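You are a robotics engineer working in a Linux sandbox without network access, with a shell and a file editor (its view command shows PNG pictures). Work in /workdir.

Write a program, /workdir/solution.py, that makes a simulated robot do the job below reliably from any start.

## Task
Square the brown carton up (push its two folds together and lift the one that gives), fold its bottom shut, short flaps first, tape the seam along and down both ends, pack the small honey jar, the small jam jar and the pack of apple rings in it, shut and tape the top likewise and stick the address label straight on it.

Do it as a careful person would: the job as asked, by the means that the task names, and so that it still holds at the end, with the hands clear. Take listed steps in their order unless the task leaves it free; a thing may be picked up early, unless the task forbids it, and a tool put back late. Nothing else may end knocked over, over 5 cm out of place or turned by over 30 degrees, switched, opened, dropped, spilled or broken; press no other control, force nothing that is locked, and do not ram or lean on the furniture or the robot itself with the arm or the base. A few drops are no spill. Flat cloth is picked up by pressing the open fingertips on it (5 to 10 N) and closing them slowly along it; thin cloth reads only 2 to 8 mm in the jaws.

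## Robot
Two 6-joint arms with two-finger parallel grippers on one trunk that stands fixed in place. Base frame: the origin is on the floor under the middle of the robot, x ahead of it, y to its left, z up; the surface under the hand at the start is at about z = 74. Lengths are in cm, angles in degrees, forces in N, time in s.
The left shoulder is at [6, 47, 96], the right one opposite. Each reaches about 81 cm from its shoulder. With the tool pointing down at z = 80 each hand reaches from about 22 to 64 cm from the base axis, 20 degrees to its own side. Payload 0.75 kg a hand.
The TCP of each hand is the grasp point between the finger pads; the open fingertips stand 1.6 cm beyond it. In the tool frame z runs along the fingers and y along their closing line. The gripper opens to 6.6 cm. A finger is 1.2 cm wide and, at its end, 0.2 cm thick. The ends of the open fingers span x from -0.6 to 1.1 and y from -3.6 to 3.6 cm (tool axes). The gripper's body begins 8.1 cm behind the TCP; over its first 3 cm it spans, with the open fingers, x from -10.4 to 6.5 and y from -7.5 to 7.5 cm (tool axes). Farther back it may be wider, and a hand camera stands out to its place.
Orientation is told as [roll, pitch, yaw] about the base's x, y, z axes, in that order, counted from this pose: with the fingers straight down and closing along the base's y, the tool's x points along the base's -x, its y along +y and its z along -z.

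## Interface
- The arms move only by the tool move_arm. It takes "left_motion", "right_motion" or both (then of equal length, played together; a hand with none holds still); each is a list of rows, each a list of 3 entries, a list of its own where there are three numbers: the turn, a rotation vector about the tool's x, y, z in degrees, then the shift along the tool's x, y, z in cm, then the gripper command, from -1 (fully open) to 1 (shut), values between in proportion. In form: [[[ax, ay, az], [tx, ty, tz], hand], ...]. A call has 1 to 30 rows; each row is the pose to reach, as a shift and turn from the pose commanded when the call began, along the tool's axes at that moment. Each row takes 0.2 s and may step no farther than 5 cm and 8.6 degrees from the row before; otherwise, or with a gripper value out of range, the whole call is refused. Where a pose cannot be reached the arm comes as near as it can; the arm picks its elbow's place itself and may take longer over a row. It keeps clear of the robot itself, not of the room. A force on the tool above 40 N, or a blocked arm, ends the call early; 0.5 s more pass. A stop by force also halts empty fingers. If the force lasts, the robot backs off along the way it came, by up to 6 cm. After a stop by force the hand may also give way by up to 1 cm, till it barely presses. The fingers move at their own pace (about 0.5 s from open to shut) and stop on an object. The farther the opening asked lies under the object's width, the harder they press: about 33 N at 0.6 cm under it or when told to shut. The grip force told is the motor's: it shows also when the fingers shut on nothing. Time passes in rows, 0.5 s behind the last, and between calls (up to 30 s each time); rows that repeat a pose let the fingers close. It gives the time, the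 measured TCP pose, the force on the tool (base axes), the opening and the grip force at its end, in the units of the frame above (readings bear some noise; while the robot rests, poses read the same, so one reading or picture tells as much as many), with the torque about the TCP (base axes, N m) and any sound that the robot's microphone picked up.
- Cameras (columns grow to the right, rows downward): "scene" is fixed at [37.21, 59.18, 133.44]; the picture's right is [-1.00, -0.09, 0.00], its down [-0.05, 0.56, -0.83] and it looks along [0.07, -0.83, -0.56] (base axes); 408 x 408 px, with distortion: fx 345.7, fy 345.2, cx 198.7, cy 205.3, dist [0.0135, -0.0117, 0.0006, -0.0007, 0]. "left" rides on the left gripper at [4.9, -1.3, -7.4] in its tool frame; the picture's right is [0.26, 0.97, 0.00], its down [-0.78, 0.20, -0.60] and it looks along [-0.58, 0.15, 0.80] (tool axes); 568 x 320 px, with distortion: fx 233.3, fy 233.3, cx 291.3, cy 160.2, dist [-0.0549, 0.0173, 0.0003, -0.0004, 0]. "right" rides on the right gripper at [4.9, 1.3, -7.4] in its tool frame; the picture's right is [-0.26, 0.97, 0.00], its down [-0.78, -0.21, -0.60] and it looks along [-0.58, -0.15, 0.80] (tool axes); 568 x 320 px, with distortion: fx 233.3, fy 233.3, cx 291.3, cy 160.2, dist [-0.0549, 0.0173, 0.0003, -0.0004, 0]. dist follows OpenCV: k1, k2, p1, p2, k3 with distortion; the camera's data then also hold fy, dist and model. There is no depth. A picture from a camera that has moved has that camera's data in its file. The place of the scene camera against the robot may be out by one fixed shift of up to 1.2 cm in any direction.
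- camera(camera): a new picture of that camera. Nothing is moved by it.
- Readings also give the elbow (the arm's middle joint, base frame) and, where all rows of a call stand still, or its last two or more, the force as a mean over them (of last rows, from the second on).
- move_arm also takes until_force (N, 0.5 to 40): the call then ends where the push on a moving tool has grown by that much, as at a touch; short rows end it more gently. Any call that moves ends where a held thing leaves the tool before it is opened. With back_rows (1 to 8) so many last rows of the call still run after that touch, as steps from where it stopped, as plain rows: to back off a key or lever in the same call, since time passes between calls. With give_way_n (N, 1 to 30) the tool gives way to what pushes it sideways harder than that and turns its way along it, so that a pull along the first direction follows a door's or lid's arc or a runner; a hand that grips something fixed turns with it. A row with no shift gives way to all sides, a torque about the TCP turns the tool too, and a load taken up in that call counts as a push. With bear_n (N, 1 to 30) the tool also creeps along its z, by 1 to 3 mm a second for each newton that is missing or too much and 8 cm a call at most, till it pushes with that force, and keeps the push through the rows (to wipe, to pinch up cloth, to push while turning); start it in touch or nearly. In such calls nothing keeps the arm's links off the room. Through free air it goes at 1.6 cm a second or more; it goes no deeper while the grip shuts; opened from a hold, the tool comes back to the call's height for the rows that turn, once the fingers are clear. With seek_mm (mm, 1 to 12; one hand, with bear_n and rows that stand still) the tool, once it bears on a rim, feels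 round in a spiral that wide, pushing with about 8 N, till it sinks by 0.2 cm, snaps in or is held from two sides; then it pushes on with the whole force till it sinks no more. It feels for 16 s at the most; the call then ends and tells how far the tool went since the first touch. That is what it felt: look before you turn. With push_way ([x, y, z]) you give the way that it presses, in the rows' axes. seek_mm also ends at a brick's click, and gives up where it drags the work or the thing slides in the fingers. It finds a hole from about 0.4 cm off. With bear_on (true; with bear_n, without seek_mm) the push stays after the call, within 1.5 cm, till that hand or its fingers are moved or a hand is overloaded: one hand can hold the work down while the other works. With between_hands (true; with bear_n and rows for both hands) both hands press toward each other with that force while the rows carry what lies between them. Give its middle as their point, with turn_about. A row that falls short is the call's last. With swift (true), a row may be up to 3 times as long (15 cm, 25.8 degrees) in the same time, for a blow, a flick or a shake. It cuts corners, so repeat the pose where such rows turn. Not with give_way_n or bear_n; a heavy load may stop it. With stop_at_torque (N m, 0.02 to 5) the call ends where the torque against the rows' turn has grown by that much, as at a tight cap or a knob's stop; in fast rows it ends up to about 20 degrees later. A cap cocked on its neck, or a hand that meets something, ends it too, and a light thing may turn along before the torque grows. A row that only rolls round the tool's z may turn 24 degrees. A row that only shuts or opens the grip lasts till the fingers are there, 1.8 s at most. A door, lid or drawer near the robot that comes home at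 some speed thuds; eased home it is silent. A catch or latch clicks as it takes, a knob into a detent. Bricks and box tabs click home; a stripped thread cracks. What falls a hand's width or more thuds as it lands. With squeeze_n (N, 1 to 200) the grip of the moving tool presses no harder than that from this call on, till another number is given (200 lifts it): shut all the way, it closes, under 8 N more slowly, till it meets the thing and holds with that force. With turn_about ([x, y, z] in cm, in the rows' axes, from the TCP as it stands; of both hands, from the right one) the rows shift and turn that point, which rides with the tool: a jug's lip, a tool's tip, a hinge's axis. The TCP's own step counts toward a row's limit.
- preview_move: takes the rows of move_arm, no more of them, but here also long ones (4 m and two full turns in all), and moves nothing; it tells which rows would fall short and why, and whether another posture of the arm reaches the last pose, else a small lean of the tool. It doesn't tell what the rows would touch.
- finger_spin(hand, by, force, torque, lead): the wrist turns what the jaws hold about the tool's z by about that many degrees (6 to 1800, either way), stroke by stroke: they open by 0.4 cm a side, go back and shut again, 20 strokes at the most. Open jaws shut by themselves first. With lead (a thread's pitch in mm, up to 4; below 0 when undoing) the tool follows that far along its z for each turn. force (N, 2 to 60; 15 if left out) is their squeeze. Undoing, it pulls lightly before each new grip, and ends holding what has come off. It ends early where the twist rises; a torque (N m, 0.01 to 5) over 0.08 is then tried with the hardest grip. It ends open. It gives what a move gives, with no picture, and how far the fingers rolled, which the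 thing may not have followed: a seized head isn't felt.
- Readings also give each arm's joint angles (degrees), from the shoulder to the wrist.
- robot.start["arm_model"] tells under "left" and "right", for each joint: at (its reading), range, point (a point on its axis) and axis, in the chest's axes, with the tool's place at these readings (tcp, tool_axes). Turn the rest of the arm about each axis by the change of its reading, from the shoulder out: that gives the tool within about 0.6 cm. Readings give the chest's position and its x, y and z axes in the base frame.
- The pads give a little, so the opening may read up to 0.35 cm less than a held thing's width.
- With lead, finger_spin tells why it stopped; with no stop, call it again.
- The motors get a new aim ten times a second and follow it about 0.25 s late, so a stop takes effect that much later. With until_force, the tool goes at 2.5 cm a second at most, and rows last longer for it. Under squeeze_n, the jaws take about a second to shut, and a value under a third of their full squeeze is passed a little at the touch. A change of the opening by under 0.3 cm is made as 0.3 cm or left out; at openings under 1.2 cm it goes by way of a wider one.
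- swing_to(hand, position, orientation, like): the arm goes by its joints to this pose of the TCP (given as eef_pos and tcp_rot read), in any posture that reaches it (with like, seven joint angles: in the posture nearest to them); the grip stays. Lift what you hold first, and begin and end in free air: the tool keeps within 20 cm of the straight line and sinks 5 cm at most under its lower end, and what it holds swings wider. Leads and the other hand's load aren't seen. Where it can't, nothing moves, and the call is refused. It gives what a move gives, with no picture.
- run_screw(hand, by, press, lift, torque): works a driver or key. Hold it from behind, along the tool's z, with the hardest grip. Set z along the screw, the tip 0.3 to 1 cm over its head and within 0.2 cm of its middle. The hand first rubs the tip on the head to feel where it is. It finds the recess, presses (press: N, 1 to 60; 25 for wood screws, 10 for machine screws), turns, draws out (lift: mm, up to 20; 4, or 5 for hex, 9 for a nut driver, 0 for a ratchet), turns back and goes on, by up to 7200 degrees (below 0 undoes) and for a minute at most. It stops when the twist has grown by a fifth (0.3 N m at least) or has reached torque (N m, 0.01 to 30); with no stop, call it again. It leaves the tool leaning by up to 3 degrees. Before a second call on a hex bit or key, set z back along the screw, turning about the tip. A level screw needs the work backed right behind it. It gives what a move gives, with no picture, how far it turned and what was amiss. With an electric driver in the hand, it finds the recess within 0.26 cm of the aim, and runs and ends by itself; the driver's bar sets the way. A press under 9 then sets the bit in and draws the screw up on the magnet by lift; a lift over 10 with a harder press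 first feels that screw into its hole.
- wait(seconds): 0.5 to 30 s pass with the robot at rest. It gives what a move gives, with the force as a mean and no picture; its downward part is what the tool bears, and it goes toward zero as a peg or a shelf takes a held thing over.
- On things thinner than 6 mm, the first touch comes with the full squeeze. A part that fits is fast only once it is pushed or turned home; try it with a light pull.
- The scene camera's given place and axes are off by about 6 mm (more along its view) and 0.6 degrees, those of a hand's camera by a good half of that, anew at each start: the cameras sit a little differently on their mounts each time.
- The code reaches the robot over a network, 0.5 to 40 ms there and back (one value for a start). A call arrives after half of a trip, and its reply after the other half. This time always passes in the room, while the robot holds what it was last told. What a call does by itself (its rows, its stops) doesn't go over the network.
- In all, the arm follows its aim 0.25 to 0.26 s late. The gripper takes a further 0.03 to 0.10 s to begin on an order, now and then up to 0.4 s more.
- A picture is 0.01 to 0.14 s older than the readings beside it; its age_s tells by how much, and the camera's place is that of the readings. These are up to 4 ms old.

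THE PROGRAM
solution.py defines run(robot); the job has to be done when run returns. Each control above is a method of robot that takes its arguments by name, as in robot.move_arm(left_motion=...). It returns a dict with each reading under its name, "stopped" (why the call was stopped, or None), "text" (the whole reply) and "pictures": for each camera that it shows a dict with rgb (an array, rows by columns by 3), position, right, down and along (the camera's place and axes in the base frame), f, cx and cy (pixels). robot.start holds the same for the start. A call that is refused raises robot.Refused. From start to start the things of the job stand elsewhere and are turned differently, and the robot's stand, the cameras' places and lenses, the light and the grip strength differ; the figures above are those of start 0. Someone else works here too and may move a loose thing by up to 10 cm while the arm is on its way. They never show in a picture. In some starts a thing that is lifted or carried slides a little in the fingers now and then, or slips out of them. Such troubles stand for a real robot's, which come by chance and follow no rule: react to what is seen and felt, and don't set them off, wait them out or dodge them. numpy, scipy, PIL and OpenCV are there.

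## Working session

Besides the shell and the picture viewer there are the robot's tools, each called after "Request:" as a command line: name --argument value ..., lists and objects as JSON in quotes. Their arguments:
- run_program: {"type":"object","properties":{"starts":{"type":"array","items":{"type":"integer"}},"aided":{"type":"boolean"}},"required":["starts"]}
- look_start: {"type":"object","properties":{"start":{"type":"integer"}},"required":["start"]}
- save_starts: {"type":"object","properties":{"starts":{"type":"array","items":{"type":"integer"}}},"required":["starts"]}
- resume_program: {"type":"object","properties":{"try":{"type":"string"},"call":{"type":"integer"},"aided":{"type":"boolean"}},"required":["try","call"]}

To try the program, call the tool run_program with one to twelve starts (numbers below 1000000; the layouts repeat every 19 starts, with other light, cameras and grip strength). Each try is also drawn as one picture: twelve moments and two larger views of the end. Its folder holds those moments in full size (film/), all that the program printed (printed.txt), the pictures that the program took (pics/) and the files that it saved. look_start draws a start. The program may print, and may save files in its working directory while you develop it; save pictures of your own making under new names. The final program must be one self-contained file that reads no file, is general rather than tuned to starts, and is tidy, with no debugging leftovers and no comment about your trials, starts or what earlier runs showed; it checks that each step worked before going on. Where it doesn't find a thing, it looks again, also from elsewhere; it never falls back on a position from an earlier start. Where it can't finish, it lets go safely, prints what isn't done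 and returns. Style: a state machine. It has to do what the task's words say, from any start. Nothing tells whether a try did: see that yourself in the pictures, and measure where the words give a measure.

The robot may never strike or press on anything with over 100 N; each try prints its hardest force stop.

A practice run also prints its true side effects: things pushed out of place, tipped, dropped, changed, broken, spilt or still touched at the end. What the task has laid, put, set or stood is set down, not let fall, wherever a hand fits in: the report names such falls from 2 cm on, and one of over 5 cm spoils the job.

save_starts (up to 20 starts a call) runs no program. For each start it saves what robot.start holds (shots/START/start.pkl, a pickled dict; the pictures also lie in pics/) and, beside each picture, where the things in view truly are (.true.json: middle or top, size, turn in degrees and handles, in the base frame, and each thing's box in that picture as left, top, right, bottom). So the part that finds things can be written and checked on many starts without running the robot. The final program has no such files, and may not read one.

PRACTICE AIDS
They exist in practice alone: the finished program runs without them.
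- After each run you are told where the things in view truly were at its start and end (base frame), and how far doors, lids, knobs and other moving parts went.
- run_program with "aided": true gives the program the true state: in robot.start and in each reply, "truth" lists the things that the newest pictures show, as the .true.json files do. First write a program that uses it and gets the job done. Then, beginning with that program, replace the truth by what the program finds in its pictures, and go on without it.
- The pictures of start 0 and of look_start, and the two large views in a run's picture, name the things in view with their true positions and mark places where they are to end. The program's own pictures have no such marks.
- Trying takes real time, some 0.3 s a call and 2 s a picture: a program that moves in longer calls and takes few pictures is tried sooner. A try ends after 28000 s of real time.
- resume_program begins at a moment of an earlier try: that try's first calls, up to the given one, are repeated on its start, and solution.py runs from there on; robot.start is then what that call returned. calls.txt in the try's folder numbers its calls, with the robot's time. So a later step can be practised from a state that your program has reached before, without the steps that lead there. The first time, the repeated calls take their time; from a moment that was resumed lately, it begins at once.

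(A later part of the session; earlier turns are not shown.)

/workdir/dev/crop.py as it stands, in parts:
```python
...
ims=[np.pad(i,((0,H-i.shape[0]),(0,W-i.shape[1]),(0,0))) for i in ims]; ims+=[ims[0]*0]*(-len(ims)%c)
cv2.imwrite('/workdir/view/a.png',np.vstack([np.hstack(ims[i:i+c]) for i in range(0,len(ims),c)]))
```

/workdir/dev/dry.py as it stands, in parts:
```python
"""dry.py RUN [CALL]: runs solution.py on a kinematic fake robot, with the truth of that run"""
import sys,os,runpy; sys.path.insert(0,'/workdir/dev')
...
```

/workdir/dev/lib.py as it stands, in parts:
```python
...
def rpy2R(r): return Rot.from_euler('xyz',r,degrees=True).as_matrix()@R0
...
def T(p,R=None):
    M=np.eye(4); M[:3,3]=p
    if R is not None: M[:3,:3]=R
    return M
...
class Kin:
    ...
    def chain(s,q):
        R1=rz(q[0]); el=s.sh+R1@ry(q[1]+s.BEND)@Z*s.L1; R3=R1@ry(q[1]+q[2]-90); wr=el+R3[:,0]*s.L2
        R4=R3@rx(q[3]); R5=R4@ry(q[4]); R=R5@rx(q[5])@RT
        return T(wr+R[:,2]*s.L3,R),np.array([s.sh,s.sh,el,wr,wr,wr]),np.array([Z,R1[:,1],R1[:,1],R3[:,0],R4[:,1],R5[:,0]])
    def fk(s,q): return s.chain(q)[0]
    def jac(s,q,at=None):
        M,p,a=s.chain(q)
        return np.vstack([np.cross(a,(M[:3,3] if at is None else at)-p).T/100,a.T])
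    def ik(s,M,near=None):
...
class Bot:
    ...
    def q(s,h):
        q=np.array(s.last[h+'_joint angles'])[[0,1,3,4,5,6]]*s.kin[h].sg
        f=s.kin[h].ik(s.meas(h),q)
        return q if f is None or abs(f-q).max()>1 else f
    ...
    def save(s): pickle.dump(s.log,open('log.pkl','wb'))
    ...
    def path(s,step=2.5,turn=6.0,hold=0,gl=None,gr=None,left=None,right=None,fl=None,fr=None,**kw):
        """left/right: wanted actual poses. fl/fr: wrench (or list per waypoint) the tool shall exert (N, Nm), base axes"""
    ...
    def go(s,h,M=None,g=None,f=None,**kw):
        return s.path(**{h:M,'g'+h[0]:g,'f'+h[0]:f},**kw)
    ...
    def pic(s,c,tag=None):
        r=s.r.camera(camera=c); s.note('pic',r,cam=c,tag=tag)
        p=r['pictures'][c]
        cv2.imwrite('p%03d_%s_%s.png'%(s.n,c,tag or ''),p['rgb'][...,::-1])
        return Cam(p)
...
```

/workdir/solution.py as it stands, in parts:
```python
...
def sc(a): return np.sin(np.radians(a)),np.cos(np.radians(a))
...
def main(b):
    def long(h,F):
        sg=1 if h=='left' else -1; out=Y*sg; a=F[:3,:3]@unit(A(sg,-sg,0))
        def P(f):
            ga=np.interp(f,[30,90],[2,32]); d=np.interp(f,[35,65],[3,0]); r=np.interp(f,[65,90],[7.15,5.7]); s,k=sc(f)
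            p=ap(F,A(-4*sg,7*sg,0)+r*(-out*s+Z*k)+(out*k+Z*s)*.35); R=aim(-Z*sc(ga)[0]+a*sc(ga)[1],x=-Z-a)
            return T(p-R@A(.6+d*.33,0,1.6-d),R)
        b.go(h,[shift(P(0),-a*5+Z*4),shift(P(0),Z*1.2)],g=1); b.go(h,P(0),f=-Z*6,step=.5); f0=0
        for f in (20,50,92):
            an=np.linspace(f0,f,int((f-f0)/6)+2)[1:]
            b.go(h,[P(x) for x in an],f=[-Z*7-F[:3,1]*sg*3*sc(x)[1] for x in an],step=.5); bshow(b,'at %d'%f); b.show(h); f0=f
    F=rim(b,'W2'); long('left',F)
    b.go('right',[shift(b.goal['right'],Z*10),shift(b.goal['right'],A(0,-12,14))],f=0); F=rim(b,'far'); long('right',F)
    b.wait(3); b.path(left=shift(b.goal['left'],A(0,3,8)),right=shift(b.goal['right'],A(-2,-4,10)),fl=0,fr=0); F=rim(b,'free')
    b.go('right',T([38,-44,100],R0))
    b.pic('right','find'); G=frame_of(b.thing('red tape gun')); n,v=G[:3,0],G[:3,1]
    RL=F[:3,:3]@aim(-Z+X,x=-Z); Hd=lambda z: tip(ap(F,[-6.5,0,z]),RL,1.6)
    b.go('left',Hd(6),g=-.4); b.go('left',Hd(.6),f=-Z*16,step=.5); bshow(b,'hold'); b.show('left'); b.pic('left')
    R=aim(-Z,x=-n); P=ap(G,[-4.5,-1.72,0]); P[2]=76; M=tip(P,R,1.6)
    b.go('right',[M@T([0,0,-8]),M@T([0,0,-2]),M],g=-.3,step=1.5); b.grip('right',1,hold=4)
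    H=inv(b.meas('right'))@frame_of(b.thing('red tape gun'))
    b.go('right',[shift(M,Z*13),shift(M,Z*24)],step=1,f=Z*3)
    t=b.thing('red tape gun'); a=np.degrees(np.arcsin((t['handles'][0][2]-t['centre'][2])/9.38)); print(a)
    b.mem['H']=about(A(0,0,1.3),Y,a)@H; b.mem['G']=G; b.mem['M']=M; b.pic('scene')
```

Request:
resume_program --try "033_start18" --call 67 --aided true

```text
start 18: the program ran to its end; ended at 203 s after 25 calls; force stops 0; side effects: parcel is still touched; parcel gun is still touched; picture: runs/035_start18/film.png
truly, at the start (base frame, cm): brown carton middle [45.4, -8.2, 74.2], turned -89.0 degrees; small honey jar middle [47.6, 20.8, 78.2], turned -74.0 degrees; brown carton inside top [41.2, -8.2, 81.3], turned -89.0 degrees; small jam jar middle [40.6, 18.8, 78.2], turned -74.0 degrees; pack of apple rings middle [33.5, 16.8, 78.3], turned -74.0 degrees; address label middle [57.8, 16.5, 81.5], turned -90.0 degrees; brown carton left bottom flap middle [37.3, -5.2, 74.8], turned to 0.0 degrees (shut 90.0, open 0.0); brown carton front bottom flap middle [37.0, -8.3, 74.2], turned to 0.0 degrees (shut 90.0, open 0.0); brown carton back bottom flap middle [37.1, -22.2, 75.1], turned to 0.0 degrees (shut 90.0, open 0.0); brown carton left wall middle [45.3, -5.2, 74.8], turned to 2.0 degrees (shut 90.0, open 0.0); brown carton right bottom flap middle [37.5, -25.3, 74.4], turned to -0.0 degrees (shut 90.0, open 0.0); brown carton back wall middle [45.5, -22.2, 75.1], turned to 178.0 degrees (shut 90.0, open 0.0); farm goods board middle [40.6, 18.8, 74.4], turned -74.0 degrees; brown carton right wall middle [45.5, -25.2, 74.4], turned to 2.0 degrees (shut 90.0, open 0.0); brown carton left top flap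 middle [53.3, -5.1, 74.8], turned to 0.0 degrees (shut 90.0, open 0.0); brown carton front top flap middle [53.8, -8.1, 74.2], turned to 0.0 degrees (shut 90.0, open 0.0)
truly, at the end (base frame, cm): brown carton middle [36.5, -21.4, 85.9], turned -69.0 degrees; small honey jar middle [47.6, 20.8, 78.2], turned -74.0 degrees; brown carton inside top [43.2, -18.8, 90.1], turned -69.0 degrees; small jam jar middle [40.6, 18.8, 78.2], turned -74.0 degrees; pack of apple rings middle [33.5, 16.8, 78.3], turned -74.0 degrees; address label middle [57.8, 16.5, 81.5], turned -90.0 degrees; brown carton left bottom flap middle [40.8, -12.6, 90.5], turned to 87.4 degrees (shut 90.0, open 0.0); brown carton front bottom flap middle [38.4, -20.7, 93.7], turned to 34.2 degrees (shut 90.0, open 0.0); red tape gun middle [45.0, -43.1, 96.9], turned -17.0 degrees; brown carton left wall middle [39.5, -9.3, 85.9], turned to 90.8 degrees (shut 90.0, open 0.0); brown carton back bottom flap middle [47.3, -17.0, 93.0], turned to 50.3 degrees (shut 90.0, open 0.0); brown carton right bottom flap middle [45.5, -24.9, 90.6], turned to 86.1 degrees (shut 90.0, open 0.0); brown carton back wall middle [49.8, -16.0, 85.9], turned to 89.2 degrees (shut 90.0, open 0.0); brown carton front top flap middle [36.4, -21.5, 77.5], turned to -2.1 degrees (shut 90.0, open 0.0); brown carton right wall middle [46.9, -28.2, 85.9], turned to 90.8 degrees (shut 90.0, open 0.0); brown carton back top flap middle [49.7, -16.1, 77.5], turned to 1.7 degrees (shut 90.0, open 0.0)
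truly, parts that move: brown carton left bottom flap turns from 90 (shut) to 0 (open) degrees: 0 at the start, 0 to 98.8 on the way, 87.4 at the end; brown carton front bottom flap turns from 90 (shut) to 0 (open) degrees: 0 at the start, -7.3 to 62.5 on the way, 34.2 at the end; brown carton back bottom flap turns from 90 (shut) to 0 (open) degrees: 0 at the start, -1.5 to 90.4 on the way, 50.3 at the end; brown carton left wall turns from 90 (shut) to 0 (open) degrees: 2 at the start, 2 to 92.6 on the way, 90.8 at the end; brown carton right bottom flap turns from 90 (shut) to 0 (open) degrees: -0 at the start, -0 to 94.4 on the way, 86.1 at the end; brown carton back wall turns from 90 (shut) to 0 (open) degrees: 178 at the start, 87.4 to 178 on the way, 89.2 at the end; brown carton right wall turns from 90 (shut) to 0 (open) degrees: 2 at the start, 2 to 92.6 on the way, 90.8 at the end; brown carton left top flap turns from 90 (shut) to 0 (open) degrees: 0 at the start, 0 to 0 on the way, 0 at the end
68 W2 th87 Bb=-2 Fb=0 Lb=95 Rb=89 Bt=1 Ft=1 Lt=0 [ 38.9 -17.7  85.9] u [ 0.69 -0.72 -0.  ] v [ 0.  0. -1.]
71 at 20 th87 Bb=19 Fb=0 Lb=96 Rb=90 Bt=1 Ft=1 Lt=0 [ 38.9 -17.7  85.9] u [ 0.69 -0.72 -0.  ] v [ 0.  0. -1.]
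71  L p 39.5,-12.9,100.6 e -0.2,-0.0,1.5 r -1,-0,-0 F -1,6,12 g0.0 q -50,44,70,-114,47,124
72 at 50 th89 Bb=36 Fb=0 Lb=97 Rb=92 Bt=1 Ft=1 Lt=0 [ 38.7 -17.3  86. ] u [ 0.7  -0.71  0.01] v [ 0.01 -0.   -1.  ]
72  L p 37.1,-13.8,98.7 e -0.3,-0.1,2.0 r -1,-1,-0 F 10,-12,8 g0.0 q -53,42,72,-102,39,115
73 at 92 th93 Bb=78 Fb=-7 Lb=99 Rb=94 Bt=12 Ft=-2 Lt=-0 [ 39.8 -16.   85.8] u [ 0.68 -0.73  0.  ] v [-0.01 -0.01 -1.  ]
73  L p 35.5,-13.6,93.0 e -1.6,-0.7,0.8 r -0,-1,-2 F -8,-0,7 g0.0 q -55,43,67,-63,36,81
75 far th93 Bb=81 Fb=-1 Lb=89 Rb=89 Bt=3 Ft=-2 Lt=-0 Rt=0 [ 40.6 -15.5  85.9] u [ 0.65 -0.76 -0.  ] v [-0. -0. -1.]
78 at 20 th93 Bb=82 Fb=20 Lb=90 Rb=89 Bt=5 Ft=-4 Lt=-0 Rt=0 [ 40.7 -15.4  85.9] u [ 0.65 -0.76  0.  ] v [-0. -0. -1.]
78  R p 39.6,-20.2,99.2 e 0.0,0.1,0.1 r -0,-1,-0 F -6,-1,12 g0.0 q 12,16,125,102,78,-143
79 at 50 th93 Bb=82 Fb=37 Lb=90 Rb=89 Bt=6 Ft=-4 Lt=-0 Rt=0 [ 40.8 -15.4  85.9] u [ 0.65 -0.76 -0.  ] v [ 0.  0. -1.]
79  R p 41.3,-19.0,97.7 e -0.6,0.6,1.1 r 1,-0,1 F -8,4,11 g0.0 q 14,17,119,94,70,-135
80 at 92 th93 Bb=90 Fb=62 Lb=91 Rb=90 Bt=-4 Ft=8 Lt=0 Rt=-0 [ 40.3 -17.6  85.9] u [ 0.66 -0.75 -0.  ] v [ 0.  0. -1.]
80  R p 42.3,-19.6,95.3 e 0.2,0.9,3.1 r 3,-2,-0 F -4,2,25 g0.0 q 16,13,116,78,56,-122
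83 free th92 Bb=52 Fb=34 Lb=89 Rb=88 Ft=1 Lt=0 Rt=-0 [ 40.  -19.8  85.9] u [ 0.48 -0.88 -0.  ] v [-0. -0. -1.]
87 hold th91 Bb=51 Fb=34 Lb=88 Rb=86 Bt=2 Ft=-2 Lt=0 Rt=-0 [ 43.2 -18.7  85.9] u [ 0.36 -0.93  0.  ] v [-0. -0. -1.]
87  L p 36.2,-12.6,92.1 e -0.1,0.5,-0.3 r 1,0,1 F 1,-2,19 g4.6 q -64,41,65,4,30,-6
46.46441367412906
```

```bash
cd /workdir
cat > dev/sysid2.py <<'E'
import sys; sys.path.insert(0,'/workdir/dev')
from lib import *
D={'left':[],'right':[]}
for d in sorted(glob.glob('/workdir/runs/0[123]*_start18'))[3:]:
    try: log=pickle.load(open(d+'/log.pkl','rb'))
    except: continue
    prev=None
    for e in log:
        r=e['reply']
        if e['kind']=='move' and not r['stopped'] and 'out of' not in str(r.get('text','')) and 'dir' in e:
            for h in D:
                k=Kin(h); q=np.array(r[h+'_joint angles'])[[0,1,3,4,5,6]]*k.sg; M=T(r[h+'_eef_pos'],rpy2R(r[h+'_tcp_rot'])); q=k.ik(M,q)
                if q is None or prev is None or np.allclose(prev['cmd'][h],e['cmd'][h]): continue
                qc=k.ik(e['cmd'][h],q)
                if qc is None or abs(q[4])<15 or abs(qc-q).max()>10: continue
                tau=k.jac(q).T@np.r_[r[h+'_force'],r[h+'_wrist_torque']]
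                q0=np.array(prev['last'][h+'_joint angles'])[[0,1,3,4,5,6]]*k.sg
                D[h].append(np.r_[q,qc-q,tau,q-q0,e['dir'][h],np.linalg.norm(e['load'][h]),int(d.split('/')[-1][:3]),e['n']])
        prev=e
for h in D:
    a=np.array(D[h]); print(h,len(a)); q,dq,tau,mv,dr=[a[:,6*i:6*i+6] for i in range(5)]; k=Kin(h)
    r=np.array([[np.hypot(*(p-k.sh)[:2]) for p in (k.chain(x)[1][2],k.chain(x)[1][3],k.fk(x)[:3,3])] for x in q])/100
    for j in range(6):
        Am=np.column_stack([-tau[:,j],np.ones(len(a))]); c=np.linalg.lstsq(Am,dq[:,j],rcond=None)[0]; e1=np.std(Am@c-dq[:,j])
        Am=np.column_stack([-tau[:,j],np.ones(len(a)),r]); c2=np.linalg.lstsq(Am,dq[:,j],rcond=None)[0]; e2=np.std(Am@c2-dq[:,j])
        fr=(a[:,30]==0)
        print(j,'K %.2f mid %.2f sd %.2f | K %.2f'%(1/c[0],c[1],e1,1/c2[0]),c2[1:],'sd %.2f'%e2,'| free dq +',np.percentile(dq[fr&(dr[:,j]>0),j],[20,50,80]),'-',np.percentile(dq[fr&(dr[:,j]<0),j],[20,50,80]))
pickle.dump(D,open('/tmp/D.pkl','wb'))
E
python dev/sysid2.py
```

```text
left 187
0 K 2.81 mid 0.01 sd 0.30 | K 2.78 [ 0.29 -0.68  1.31 -1.31] sd 0.30 | free dq + [0.13 0.25 0.39] - [-0.48 -0.17  0.02]
1 K 3.47 mid -0.77 sd 1.14 | K 3.97 [-9.95 -4.6   6.83 11.75] sd 0.97 | free dq + [-0.21  0.26  0.91] - [-2.48 -1.98 -1.23]
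2 K 6.84 mid -0.35 sd 0.32 | K 6.67 [-1.5   2.54 -0.13  0.98] sd 0.30 | free dq + [-0.25  0.02  0.39] - [-1.14 -0.82 -0.6 ]
3 K 1.32 mid -0.18 sd 0.37 | K 1.34 [ 1.32  2.07 -4.2   0.19] sd 0.36 | free dq + [-0.34  0.05  0.4 ] - [-0.5  -0.27  0.05]
4 K 5.61 mid -0.19 sd 0.47 | K 6.06 [-0.59  0.96 -2.93  2.8 ] sd 0.46 | free dq + [0.07 0.23 0.4 ] - [-0.83 -0.32 -0.09]
5 K 0.32 mid 0.10 sd 0.43 | K 0.33 [-0.96  3.4   1.59 -1.05] sd 0.40 | free dq + [0.01 0.18 0.57] - [-0.6  -0.23  0.19]
right 444
0 K 2.80 mid -0.01 sd 0.24 | K 2.81 [ 0.25  0.39 -0.66 -0.16] sd 0.24 | free dq + [0.02 0.17 0.38] - [-0.25 -0.13 -0.01]
1 K 2.97 mid -1.02 sd 0.92 | K 2.88 [-0.47 -0.89  3.47 -4.32] sd 0.91 | free dq + [-0.13 -0.01  0.49] - [-2.38 -2.14 -1.72]
2 K 5.56 mid -0.32 sd 0.28 | K 5.48 [-0.05  1.72 -0.87 -0.5 ] sd 0.27 | free dq + [-0.11  0.11  0.28] - [-0.99 -0.68 -0.51]
3 K 1.34 mid 0.13 sd 0.35 | K 1.37 [-0.16  1.14 -0.31  0.53] sd 0.35 | free dq + [0.04 0.24 0.51] - [-0.2 -0.   0.2]
4 K 6.24 mid 0.03 sd 0.47 | K 6.16 [ 0.02  1.7  -0.16 -0.52] sd 0.46 | free dq + [0.07 0.27 0.47] - [-0.51 -0.22 -0.01]
5 K 0.32 mid -0.04 sd 0.34 | K 0.32 [ 0.07 -1.1   0.31 -0.13] sd 0.34 | free dq + [-0.1   0.17  0.39] - [-0.33 -0.18  0.05]
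```

```bash
cd /workdir; python - <<'E'
import sys; sys.path.insert(0,'/workdir/dev')
from lib import *
D=pickle.load(open('/tmp/D.pkl','rb'))
ims=[]
for h in D:
    a=np.array(D[h]); q,dq,tau,mv,dr=[a[:,6*i:6*i+6] for i in range(5)]; row=[]
    for j in range(5):
        im=np.full((260,260,3),255,'uint8'); sx=np.percentile(abs(tau[:,j]),99); sy=np.percentile(abs(dq[:,j]),99)
        cv2.line(im,(130,0),(130,260),(200,200,200)); cv2.line(im,(0,130),(260,130),(200,200,200))
        for t,d,s,l in zip(-tau[:,j],dq[:,j],dr[:,j],a[:,30]):
            cv2.circle(im,(int(130+120*t/sx),int(130-120*d/sy)),1,((0,0,255) if s>0 else (255,0,0)) if l==0 else ((0,160,255) if s>0 else (160,160,0)),-1)
        cv2.putText(im,'%s q%d %.1fNm %.1fdeg'%(h,j+1,sx,sy),(2,12),0,.4,(0,0,0)); row.append(im)
    ims.append(np.hstack(row))
cv2.imwrite('view/a.png',np.vstack(ims))
E
```

```text
(no output)
```

View /workdir/view/a.png

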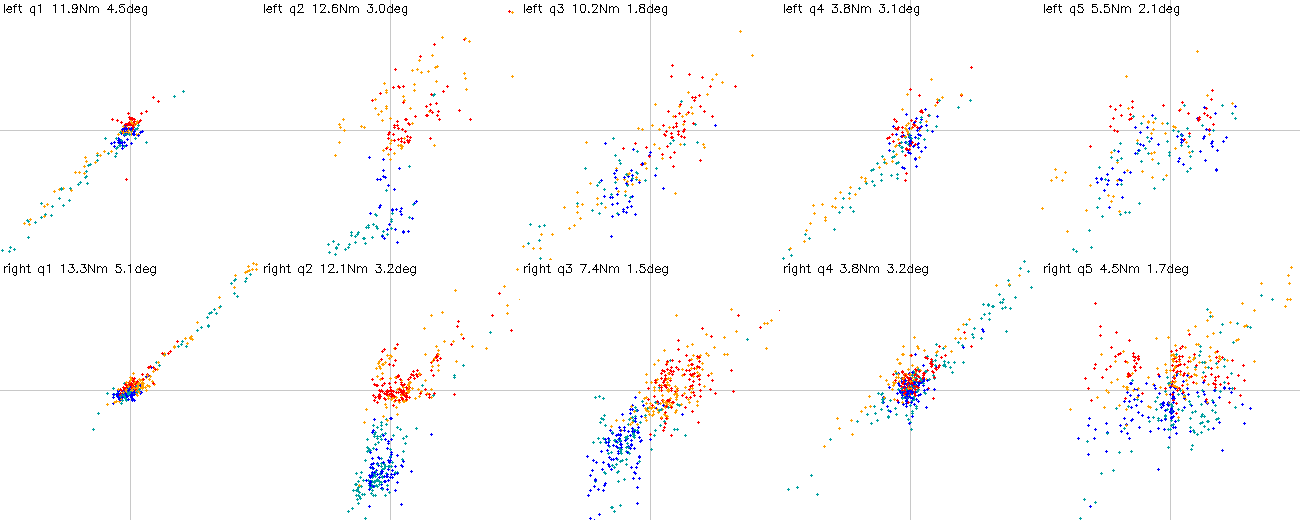

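```bash
cd /workdir; python - <<'E'
s=open('solution.py').read()
s=s.replace("ga=np.interp(f,[30,90],[2,32]); d=np.interp(f,[35,65],[3,0]); r=np.interp(f,[65,90],[7.15,5.7])","ga=np.interp(f,[50,62,90],[0,18,32]); d=np.interp(f,[48,56],[2.5,0]); r=np.interp(f,[56,62,90],[7.15,5.9,5.5])")
s=s.replace("for f in (20,50,92):\n            an=np.linspace(f0,f,int((f-f0)/6)+2)[1:]\n            b.go(h,[P(x) for x in an],f=[-Z*7-F[:3,1]*sg*3*sc(x)[1] for x in an]","for f in (48,62,92):\n            an=np.linspace(f0,f,int((f-f0)/4)+2)[1:]\n            b.go(h,[P(x) for x in an],f=[-Z*(13 if h=='left' else 10)-F[:3,1]*sg*2*sc(x)[1] for x in an]")
s=s.replace("; b.pic('left')","").replace("b.go(h,P(0),f=-Z*6","b.go(h,P(0),f=-Z*8")
open('solution.py','w').write(s)
E
python dev/dry.py 033 67
```

```text
dry ok, t=199
```

Request:
resume_program --try "033_start18" --call 67 --aided true

```text
start 18: the program ran to its end; ended at 203 s after 24 calls; force stops 1, the hardest at 44 N; side effects: parcel back bottom is still touched; parcel gun is still touched; parcel front bottom is still touched; picture: runs/036_start18/film.png
truly, at the start (base frame, cm): brown carton middle [45.4, -8.2, 74.2], turned -89.0 degrees; small honey jar middle [47.6, 20.8, 78.2], turned -74.0 degrees; brown carton inside top [41.2, -8.2, 81.3], turned -89.0 degrees; small jam jar middle [40.6, 18.8, 78.2], turned -74.0 degrees; pack of apple rings middle [33.5, 16.8, 78.3], turned -74.0 degrees; address label middle [57.8, 16.5, 81.5], turned -90.0 degrees; brown carton left bottom flap middle [37.3, -5.2, 74.8], turned to 0.0 degrees (shut 90.0, open 0.0); brown carton front bottom flap middle [37.0, -8.3, 74.2], turned to 0.0 degrees (shut 90.0, open 0.0); brown carton back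 bottom flap middle [37.1, -22.2, 75.1], turned to 0.0 degrees (shut 90.0, open 0.0); brown carton left wall middle [45.3, -5.2, 74.8], turned to 2.0 degrees (shut 90.0, open 0.0); brown carton right bottom flap middle [37.5, -25.3, 74.4], turned to -0.0 degrees (shut 90.0, open 0.0); brown carton back wall middle [45.5, -22.2, 75.1], turned to 178.0 degrees (shut 90.0, open 0.0); farm goods board middle [40.6, 18.8, 74.4], turned -74.0 degrees; brown carton right wall middle [45.5, -25.2, 74.4], turned to 2.0 degrees (shut 90.0, open 0.0); brown carton left top flap middle [53.3, -5.1, 74.8], turned to 0.0 degrees (shut 90.0, open 0.0); brown carton front top flap middle [53.8, -8.1, 74.2], turned to 0.0 degrees (shut 90.0, open 0.0)
truly, at the end (base frame, cm): brown carton middle [33.7, -23.3, 85.7], turned -46.0 degrees; small honey jar middle [47.6, 20.8, 78.2], turned -74.0 degrees; brown carton inside top [38.8, -18.5, 90.1], turned -46.0 degrees; small jam jar middle [40.6, 18.8, 78.2], turned -74.0 degrees; pack of apple rings middle [33.5, 16.8, 78.3], turned -74.0 degrees; address label middle [57.8, 16.5, 81.5], turned -90.0 degrees; brown carton left bottom flap middle [34.3, -13.7, 90.4], turned to 88.4 degrees (shut 90.0, open 0.0); brown carton back bottom flap middle [41.7, -15.7, 92.6], turned to 60.8 degrees (shut 90.0, open 0.0); red tape gun middle [44.4, -42.8, 97.1], turned -16.0 degrees; brown carton left wall middle [31.9, -11.0, 85.9], turned to 89.9 degrees (shut 90.0, open 0.0); brown carton front bottom flap middle [36.1, -21.1, 91.7], turned to 71.8 degrees (shut 90.0, open 0.0); brown carton back wall middle [44.2, -13.5, 86.1], turned to 90.1 degrees (shut 90.0, open 0.0); brown carton right bottom flap middle [43.4, -23.3, 90.4], turned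 to 88.4 degrees (shut 90.0, open 0.0); brown carton left top flap middle [32.1, -10.8, 77.9], turned to -0.0 degrees (shut 90.0, open 0.0); brown carton back top flap middle [44.3, -13.3, 77.7], turned to 1.4 degrees (shut 90.0, open 0.0); brown carton right wall middle [46.0, -25.8, 85.9], turned to 89.9 degrees (shut 90.0, open 0.0)
truly, parts that move: brown carton left bottom flap turns from 90 (shut) to 0 (open) degrees: 0 at the start, 0 to 101.4 on the way, 88.4 at the end; brown carton front bottom flap turns from 90 (shut) to 0 (open) degrees: 0 at the start, -1 to 71.8 on the way, 71.8 at the end; brown carton back bottom flap turns from 90 (shut) to 0 (open) degrees: 0 at the start, -1.5 to 90.6 on the way, 60.8 at the end; brown carton left wall turns from 90 (shut) to 0 (open) degrees: 2 at the start, 2 to 92.6 on the way, 89.9 at the end; brown carton right bottom flap turns from 90 (shut) to 0 (open) degrees: -0 at the start, -0 to 93.4 on the way, 88.4 at the end; brown carton back wall turns from 90 (shut) to 0 (open) degrees: 178 at the start, 87.4 to 178 on the way, 90.1 at the end; brown carton right wall turns from 90 (shut) to 0 (open) degrees: 2 at the start, 2 to 92.6 on the way, 89.9 at the end; brown carton left top flap turns from 90 (shut) to 0 (open) degrees: 0 at the start, 0 to 0 on the way, -0 at the end
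68 W2 th87 Bb=-2 Fb=0 Lb=95 Rb=89 Bt=1 Ft=1 Lt=0 [ 38.9 -17.7  85.9] u [ 0.69 -0.72 -0.  ] v [ 0.  0. -1.]
71 at 48 th92 Bb=63 Fb=0 Lb=101 Rb=93 Bt=10 Ft=-1 Lt=0 [ 39.4 -17.4  85.9] u [ 0.64 -0.77  0.  ] v [-0. -0. -1.]
71  L p 37.8,-14.1,97.0 e 0.2,0.3,-0.1 r 1,1,0 F -2,9,13 g0.0 q -52,47,72,-120,47,131
72 at 62 th93 Bb=81 Fb=-0 Lb=101 Rb=93 Bt=6 Ft=-1 Lt=-0 [ 39.4 -17.1  85.9] u [ 0.64 -0.77 -0.  ] v [-0.  0. -1.]
72  L p 36.4,-12.2,93.6 e -1.2,-0.1,-1.2 r 1,-0,-1 F -3,-3,1 g0.0 q -52,42,75,-93,38,110
73 at 92 th92 Bb=91 Fb=-0 Lb=101 Rb=93 Bt=5 Ft=-1 Lt=-0 [ 39.6 -17.3  85.9] u [ 0.64 -0.77 -0.  ] v [ 0.  0. -1.]
73  L p 36.2,-12.8,92.2 e -1.1,-0.0,-0.0 r 1,0,-1 F -10,11,12 g0.0 q -54,44,67,-63,36,81
75 far th92 Bb=90 Fb=-1 Lb=96 Rb=90 Bt=9 Ft=-1 Lt=-0 Rt=0 [ 40.  -16.9  85.9] u [ 0.64 -0.77  0.  ] v [-0. -0. -1.]
78 at 48 th92 Bb=90 Fb=48 Lb=97 Rb=90 Bt=14 Ft=-5 Lt=-0 Rt=0 [ 40.5 -16.6  85.8] u [ 0.64 -0.77  0.  ] v [-0.01 -0.01 -1.  ]
78  R p 41.2,-20.3,96.9 e 0.0,-0.0,-0.2 r -1,-0,-0 F -8,-5,14 g0.0 q 12,22,123,104,80,-146
79 at 62 th93 Bb=90 Fb=62 Lb=91 Rb=90 Bt=-1 Ft=9 Lt=-0 Rt=0 [ 39.1 -17.9  85.9] u [ 0.63 -0.78  0.  ] v [ 0.  0. -1.]
79  R p 40.5,-21.9,95.5 e -0.4,0.7,0.7 r 1,-1,1 F 6,9,11 g0.0 q 11,14,123,89,67,-136
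   !! 80 move stopped in row 8 (right hand): the force on the tool passed its limit at 44 N (the readings are from after the stop); the commanded pose is now the me
80 at 92 th92 Bb=90 Fb=62 Lb=90 Rb=90 Bt=6 Ft=1 Lt=-0 Rt=0 [ 40.1 -17.5  85.9] u [ 0.66 -0.75  0.  ] v [-0. -0. -1.]
80  R p 41.7,-21.1,95.8 e 0.0,0.0,0.0 r 0,0,0 F 2,0,3 g0.0 q 14,11,119,80,57,-124
83 free th92 Bb=52 Fb=34 Lb=88 Rb=88 Bt=2 Ft=0 Lt=-0 [ 40.4 -17.   85.9] u [ 0.67 -0.74 -0.  ] v [ 0.  0. -1.]
87 hold th90 Bb=60 Fb=70 Lb=88 Rb=88 Bt=1 Ft=12 Lt=-0 [ 39.  -18.4  86. ] u [ 0.69 -0.73  0.  ] v [ 0.04  0.03 -1.  ]
87  L p 35.7,-10.6,94.0 e 0.4,0.7,1.5 r -1,-0,1 F 3,-3,10 g4.6 q -67,36,71,28,32,-39
47.35858889238784
```

```bash
cd /workdir; cp solution.py dev/exp_long.py; cat > solution.py <<'E'
import sys; sys.path.insert(0,'/workdir/dev')
from lib import *
def run(robot):
    b=Bot(robot,('036',80))
    for c in('scene','left','right'): b.pic(c)
    b.save()
E
```

```text
(no output)
```

Request:
resume_program --try "036_start18" --call 80 --aided true

```text
start 18: the program ran to its end; ended at 179 s after 3 calls; force stops 1, the hardest at 44 N; side effects: parcel back bottom is still touched; parcel front bottom is still touched; picture: runs/037_start18/film.png
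truly, at the start (base frame, cm): brown carton middle [45.4, -8.2, 74.2], turned -89.0 degrees; small honey jar middle [47.6, 20.8, 78.2], turned -74.0 degrees; brown carton inside top [41.2, -8.2, 81.3], turned -89.0 degrees; small jam jar middle [40.6, 18.8, 78.2], turned -74.0 degrees; pack of apple rings middle [33.5, 16.8, 78.3], turned -74.0 degrees; address label middle [57.8, 16.5, 81.5], turned -90.0 degrees; brown carton left bottom flap middle [37.3, -5.2, 74.8], turned to 0.0 degrees (shut 90.0, open 0.0); brown carton front bottom flap middle [37.0, -8.3, 74.2], turned to 0.0 degrees (shut 90.0, open 0.0); brown carton back bottom flap middle [37.1, -22.2, 75.1], turned to 0.0 degrees (shut 90.0, open 0.0); brown carton left wall middle [45.3, -5.2, 74.8], turned to 2.0 degrees (shut 90.0, open 0.0); brown carton right bottom flap middle [37.5, -25.3, 74.4], turned to -0.0 degrees (shut 90.0, open 0.0); brown carton back wall middle [45.5, -22.2, 75.1], turned to 178.0 degrees (shut 90.0, open 0.0); farm goods board middle [40.6, 18.8, 74.4], turned -74.0 degrees; brown carton right wall middle [45.5, -25.2, 74.4], turned to 2.0 degrees (shut 90.0, open 0.0); brown carton left top flap middle [53.3, -5.1, 74.8], turned to 0.0 degrees (shut 90.0, open 0.0); brown carton front top flap middle [53.8, -8.1, 74.2], turned to 0.0 degrees (shut 90.0, open 0.0)
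truly, at the end (base frame, cm): brown carton middle [34.9, -22.5, 85.9], turned -49.0 degrees; small honey jar middle [47.6, 20.8, 78.2], turned -74.0 degrees; brown carton inside top [40.3, -17.7, 90.1], turned -49.0 degrees; small jam jar middle [40.6, 18.8, 78.2], turned -74.0 degrees; pack of apple rings middle [33.5, 16.8, 78.3], turned -74.0 degrees; address label middle [57.8, 16.5, 81.5], turned -90.0 degrees; brown carton left bottom flap middle [35.9, -12.4, 90.3], turned to 90.1 degrees (shut 90.0, open 0.0); brown carton front bottom flap middle [37.3, -20.4, 92.4], turned to 62.1 degrees (shut 90.0, open 0.0); brown carton right bottom flap middle [44.4, -22.6, 90.3], turned to 89.6 degrees (shut 90.0, open 0.0); brown carton back bottom flap middle [42.6, -14.9, 90.7], turned to 89.8 degrees (shut 90.0, open 0.0); brown carton left wall middle [33.4, -9.9, 85.9], turned to 92.4 degrees (shut 90.0, open 0.0); brown carton right wall middle [46.9, -25.2, 85.9], turned to 92.4 degrees (shut 90.0, open 0.0); brown carton front top flap middle [35.0, -22.5, 77.5], turned to 1.1 degrees (shut 90.0, open 0.0); brown carton right top flap middle [46.8, -25.2, 77.9], turned to 0.0 degrees (shut 90.0, open 0.0); red tape gun middle [46.1, -43.1, 76.9], turned -15.0 degrees; farm goods board middle [40.6, 18.8, 74.4], turned -74.0 degrees
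truly, parts that move: brown carton left bottom flap turns from 90 (shut) to 0 (open) degrees: 0 at the start, 0 to 101.4 on the way, 90.1 at the end; brown carton front bottom flap turns from 90 (shut) to 0 (open) degrees: 0 at the start, -1 to 62.1 on the way, 62.1 at the end; brown carton back bottom flap turns from 90 (shut) to 0 (open) degrees: 0 at the start, -1.5 to 90.6 on the way, 89.8 at the end; brown carton left wall turns from 90 (shut) to 0 (open) degrees: 2 at the start, 2 to 92.6 on the way, 92.4 at the end; brown carton right bottom flap turns from 90 (shut) to 0 (open) degrees: -0 at the start, -0 to 93.4 on the way, 89.6 at the end; brown carton back wall turns from 90 (shut) to 0 (open) degrees: 178 at the start, 87.4 to 178 on the way, 87.6 at the end; brown carton right wall turns from 90 (shut) to 0 (open) degrees: 2 at the start, 2 to 92.6 on the way, 92.4 at the end; brown carton left top flap turns from 90 (shut) to 0 (open) degrees: 0 at the start, 0 to 0 on the way, -0 at the end
```

```bash
cd /workdir; python - <<'E'
import cv2,numpy as np,glob
f=sorted(glob.glob('runs/037*/p0*.png')); g=lambda im:(255*(im/255.)**.65).astype('uint8')
a=cv2.resize(g(cv2.imread(f[0]))[110:370,0:260],(640,640),interpolation=cv2.INTER_CUBIC)
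cv2.imwrite('view/a.png',np.hstack([a,np.vstack([g(cv2.imread(x))[::-1,::-1] for x in f[1:]])]))
E
```

```text
(no output)
```

View /workdir/view/a.png

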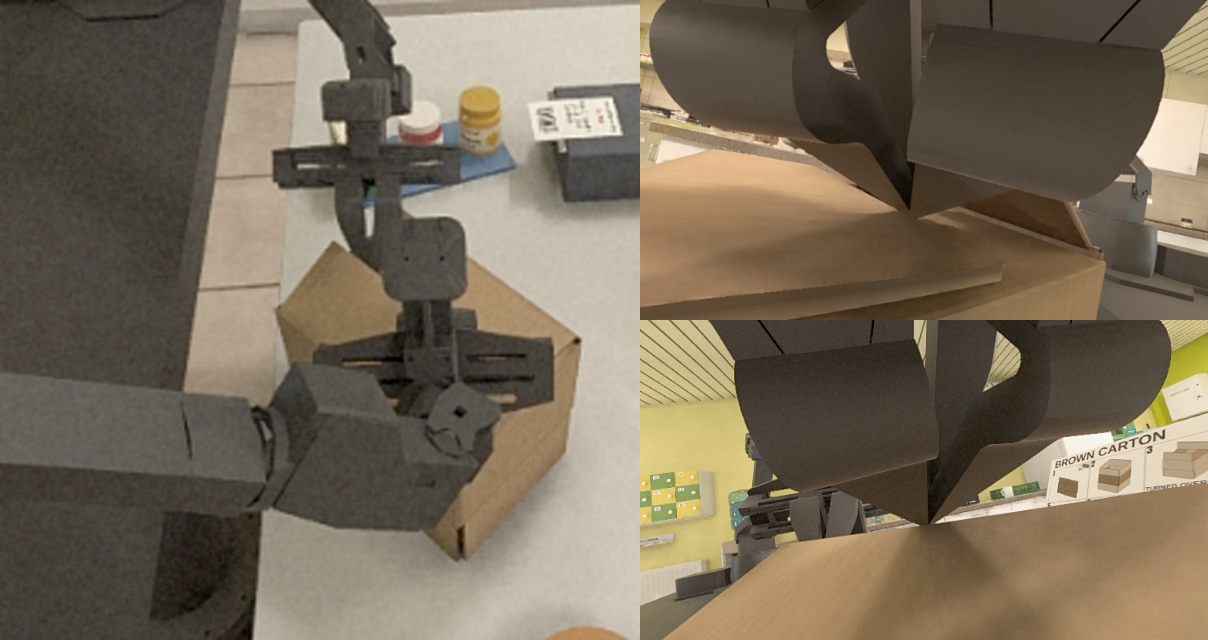

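```bash
cd /workdir; ls; wc -l dev/*.py; ls runs | tail -20
```

```text
dev
pics
runs
shots
solution.py
start0
view
   15 dev/crop.py
   43 dev/dry.py
   28 dev/exp_flap.py
   49 dev/exp_fold.py
   34 dev/exp_long.py
   40 dev/exp_square.py
   22 dev/exp_stand.py
   28 dev/layouts.py
  237 dev/lib.py
   18 dev/montage.py
   11 dev/show.py
   31 dev/sysid.py
   28 dev/sysid2.py
  584 total
018_start18
019_start18
020_start18
021_start18
022_start18
023_start18
024_start18
025_start18
026_start18
027_start18
028_start18
029_start18
030_start18
031_start18
032_start18
033_start18
034_start18
035_start18
036_start18
037_start18
```

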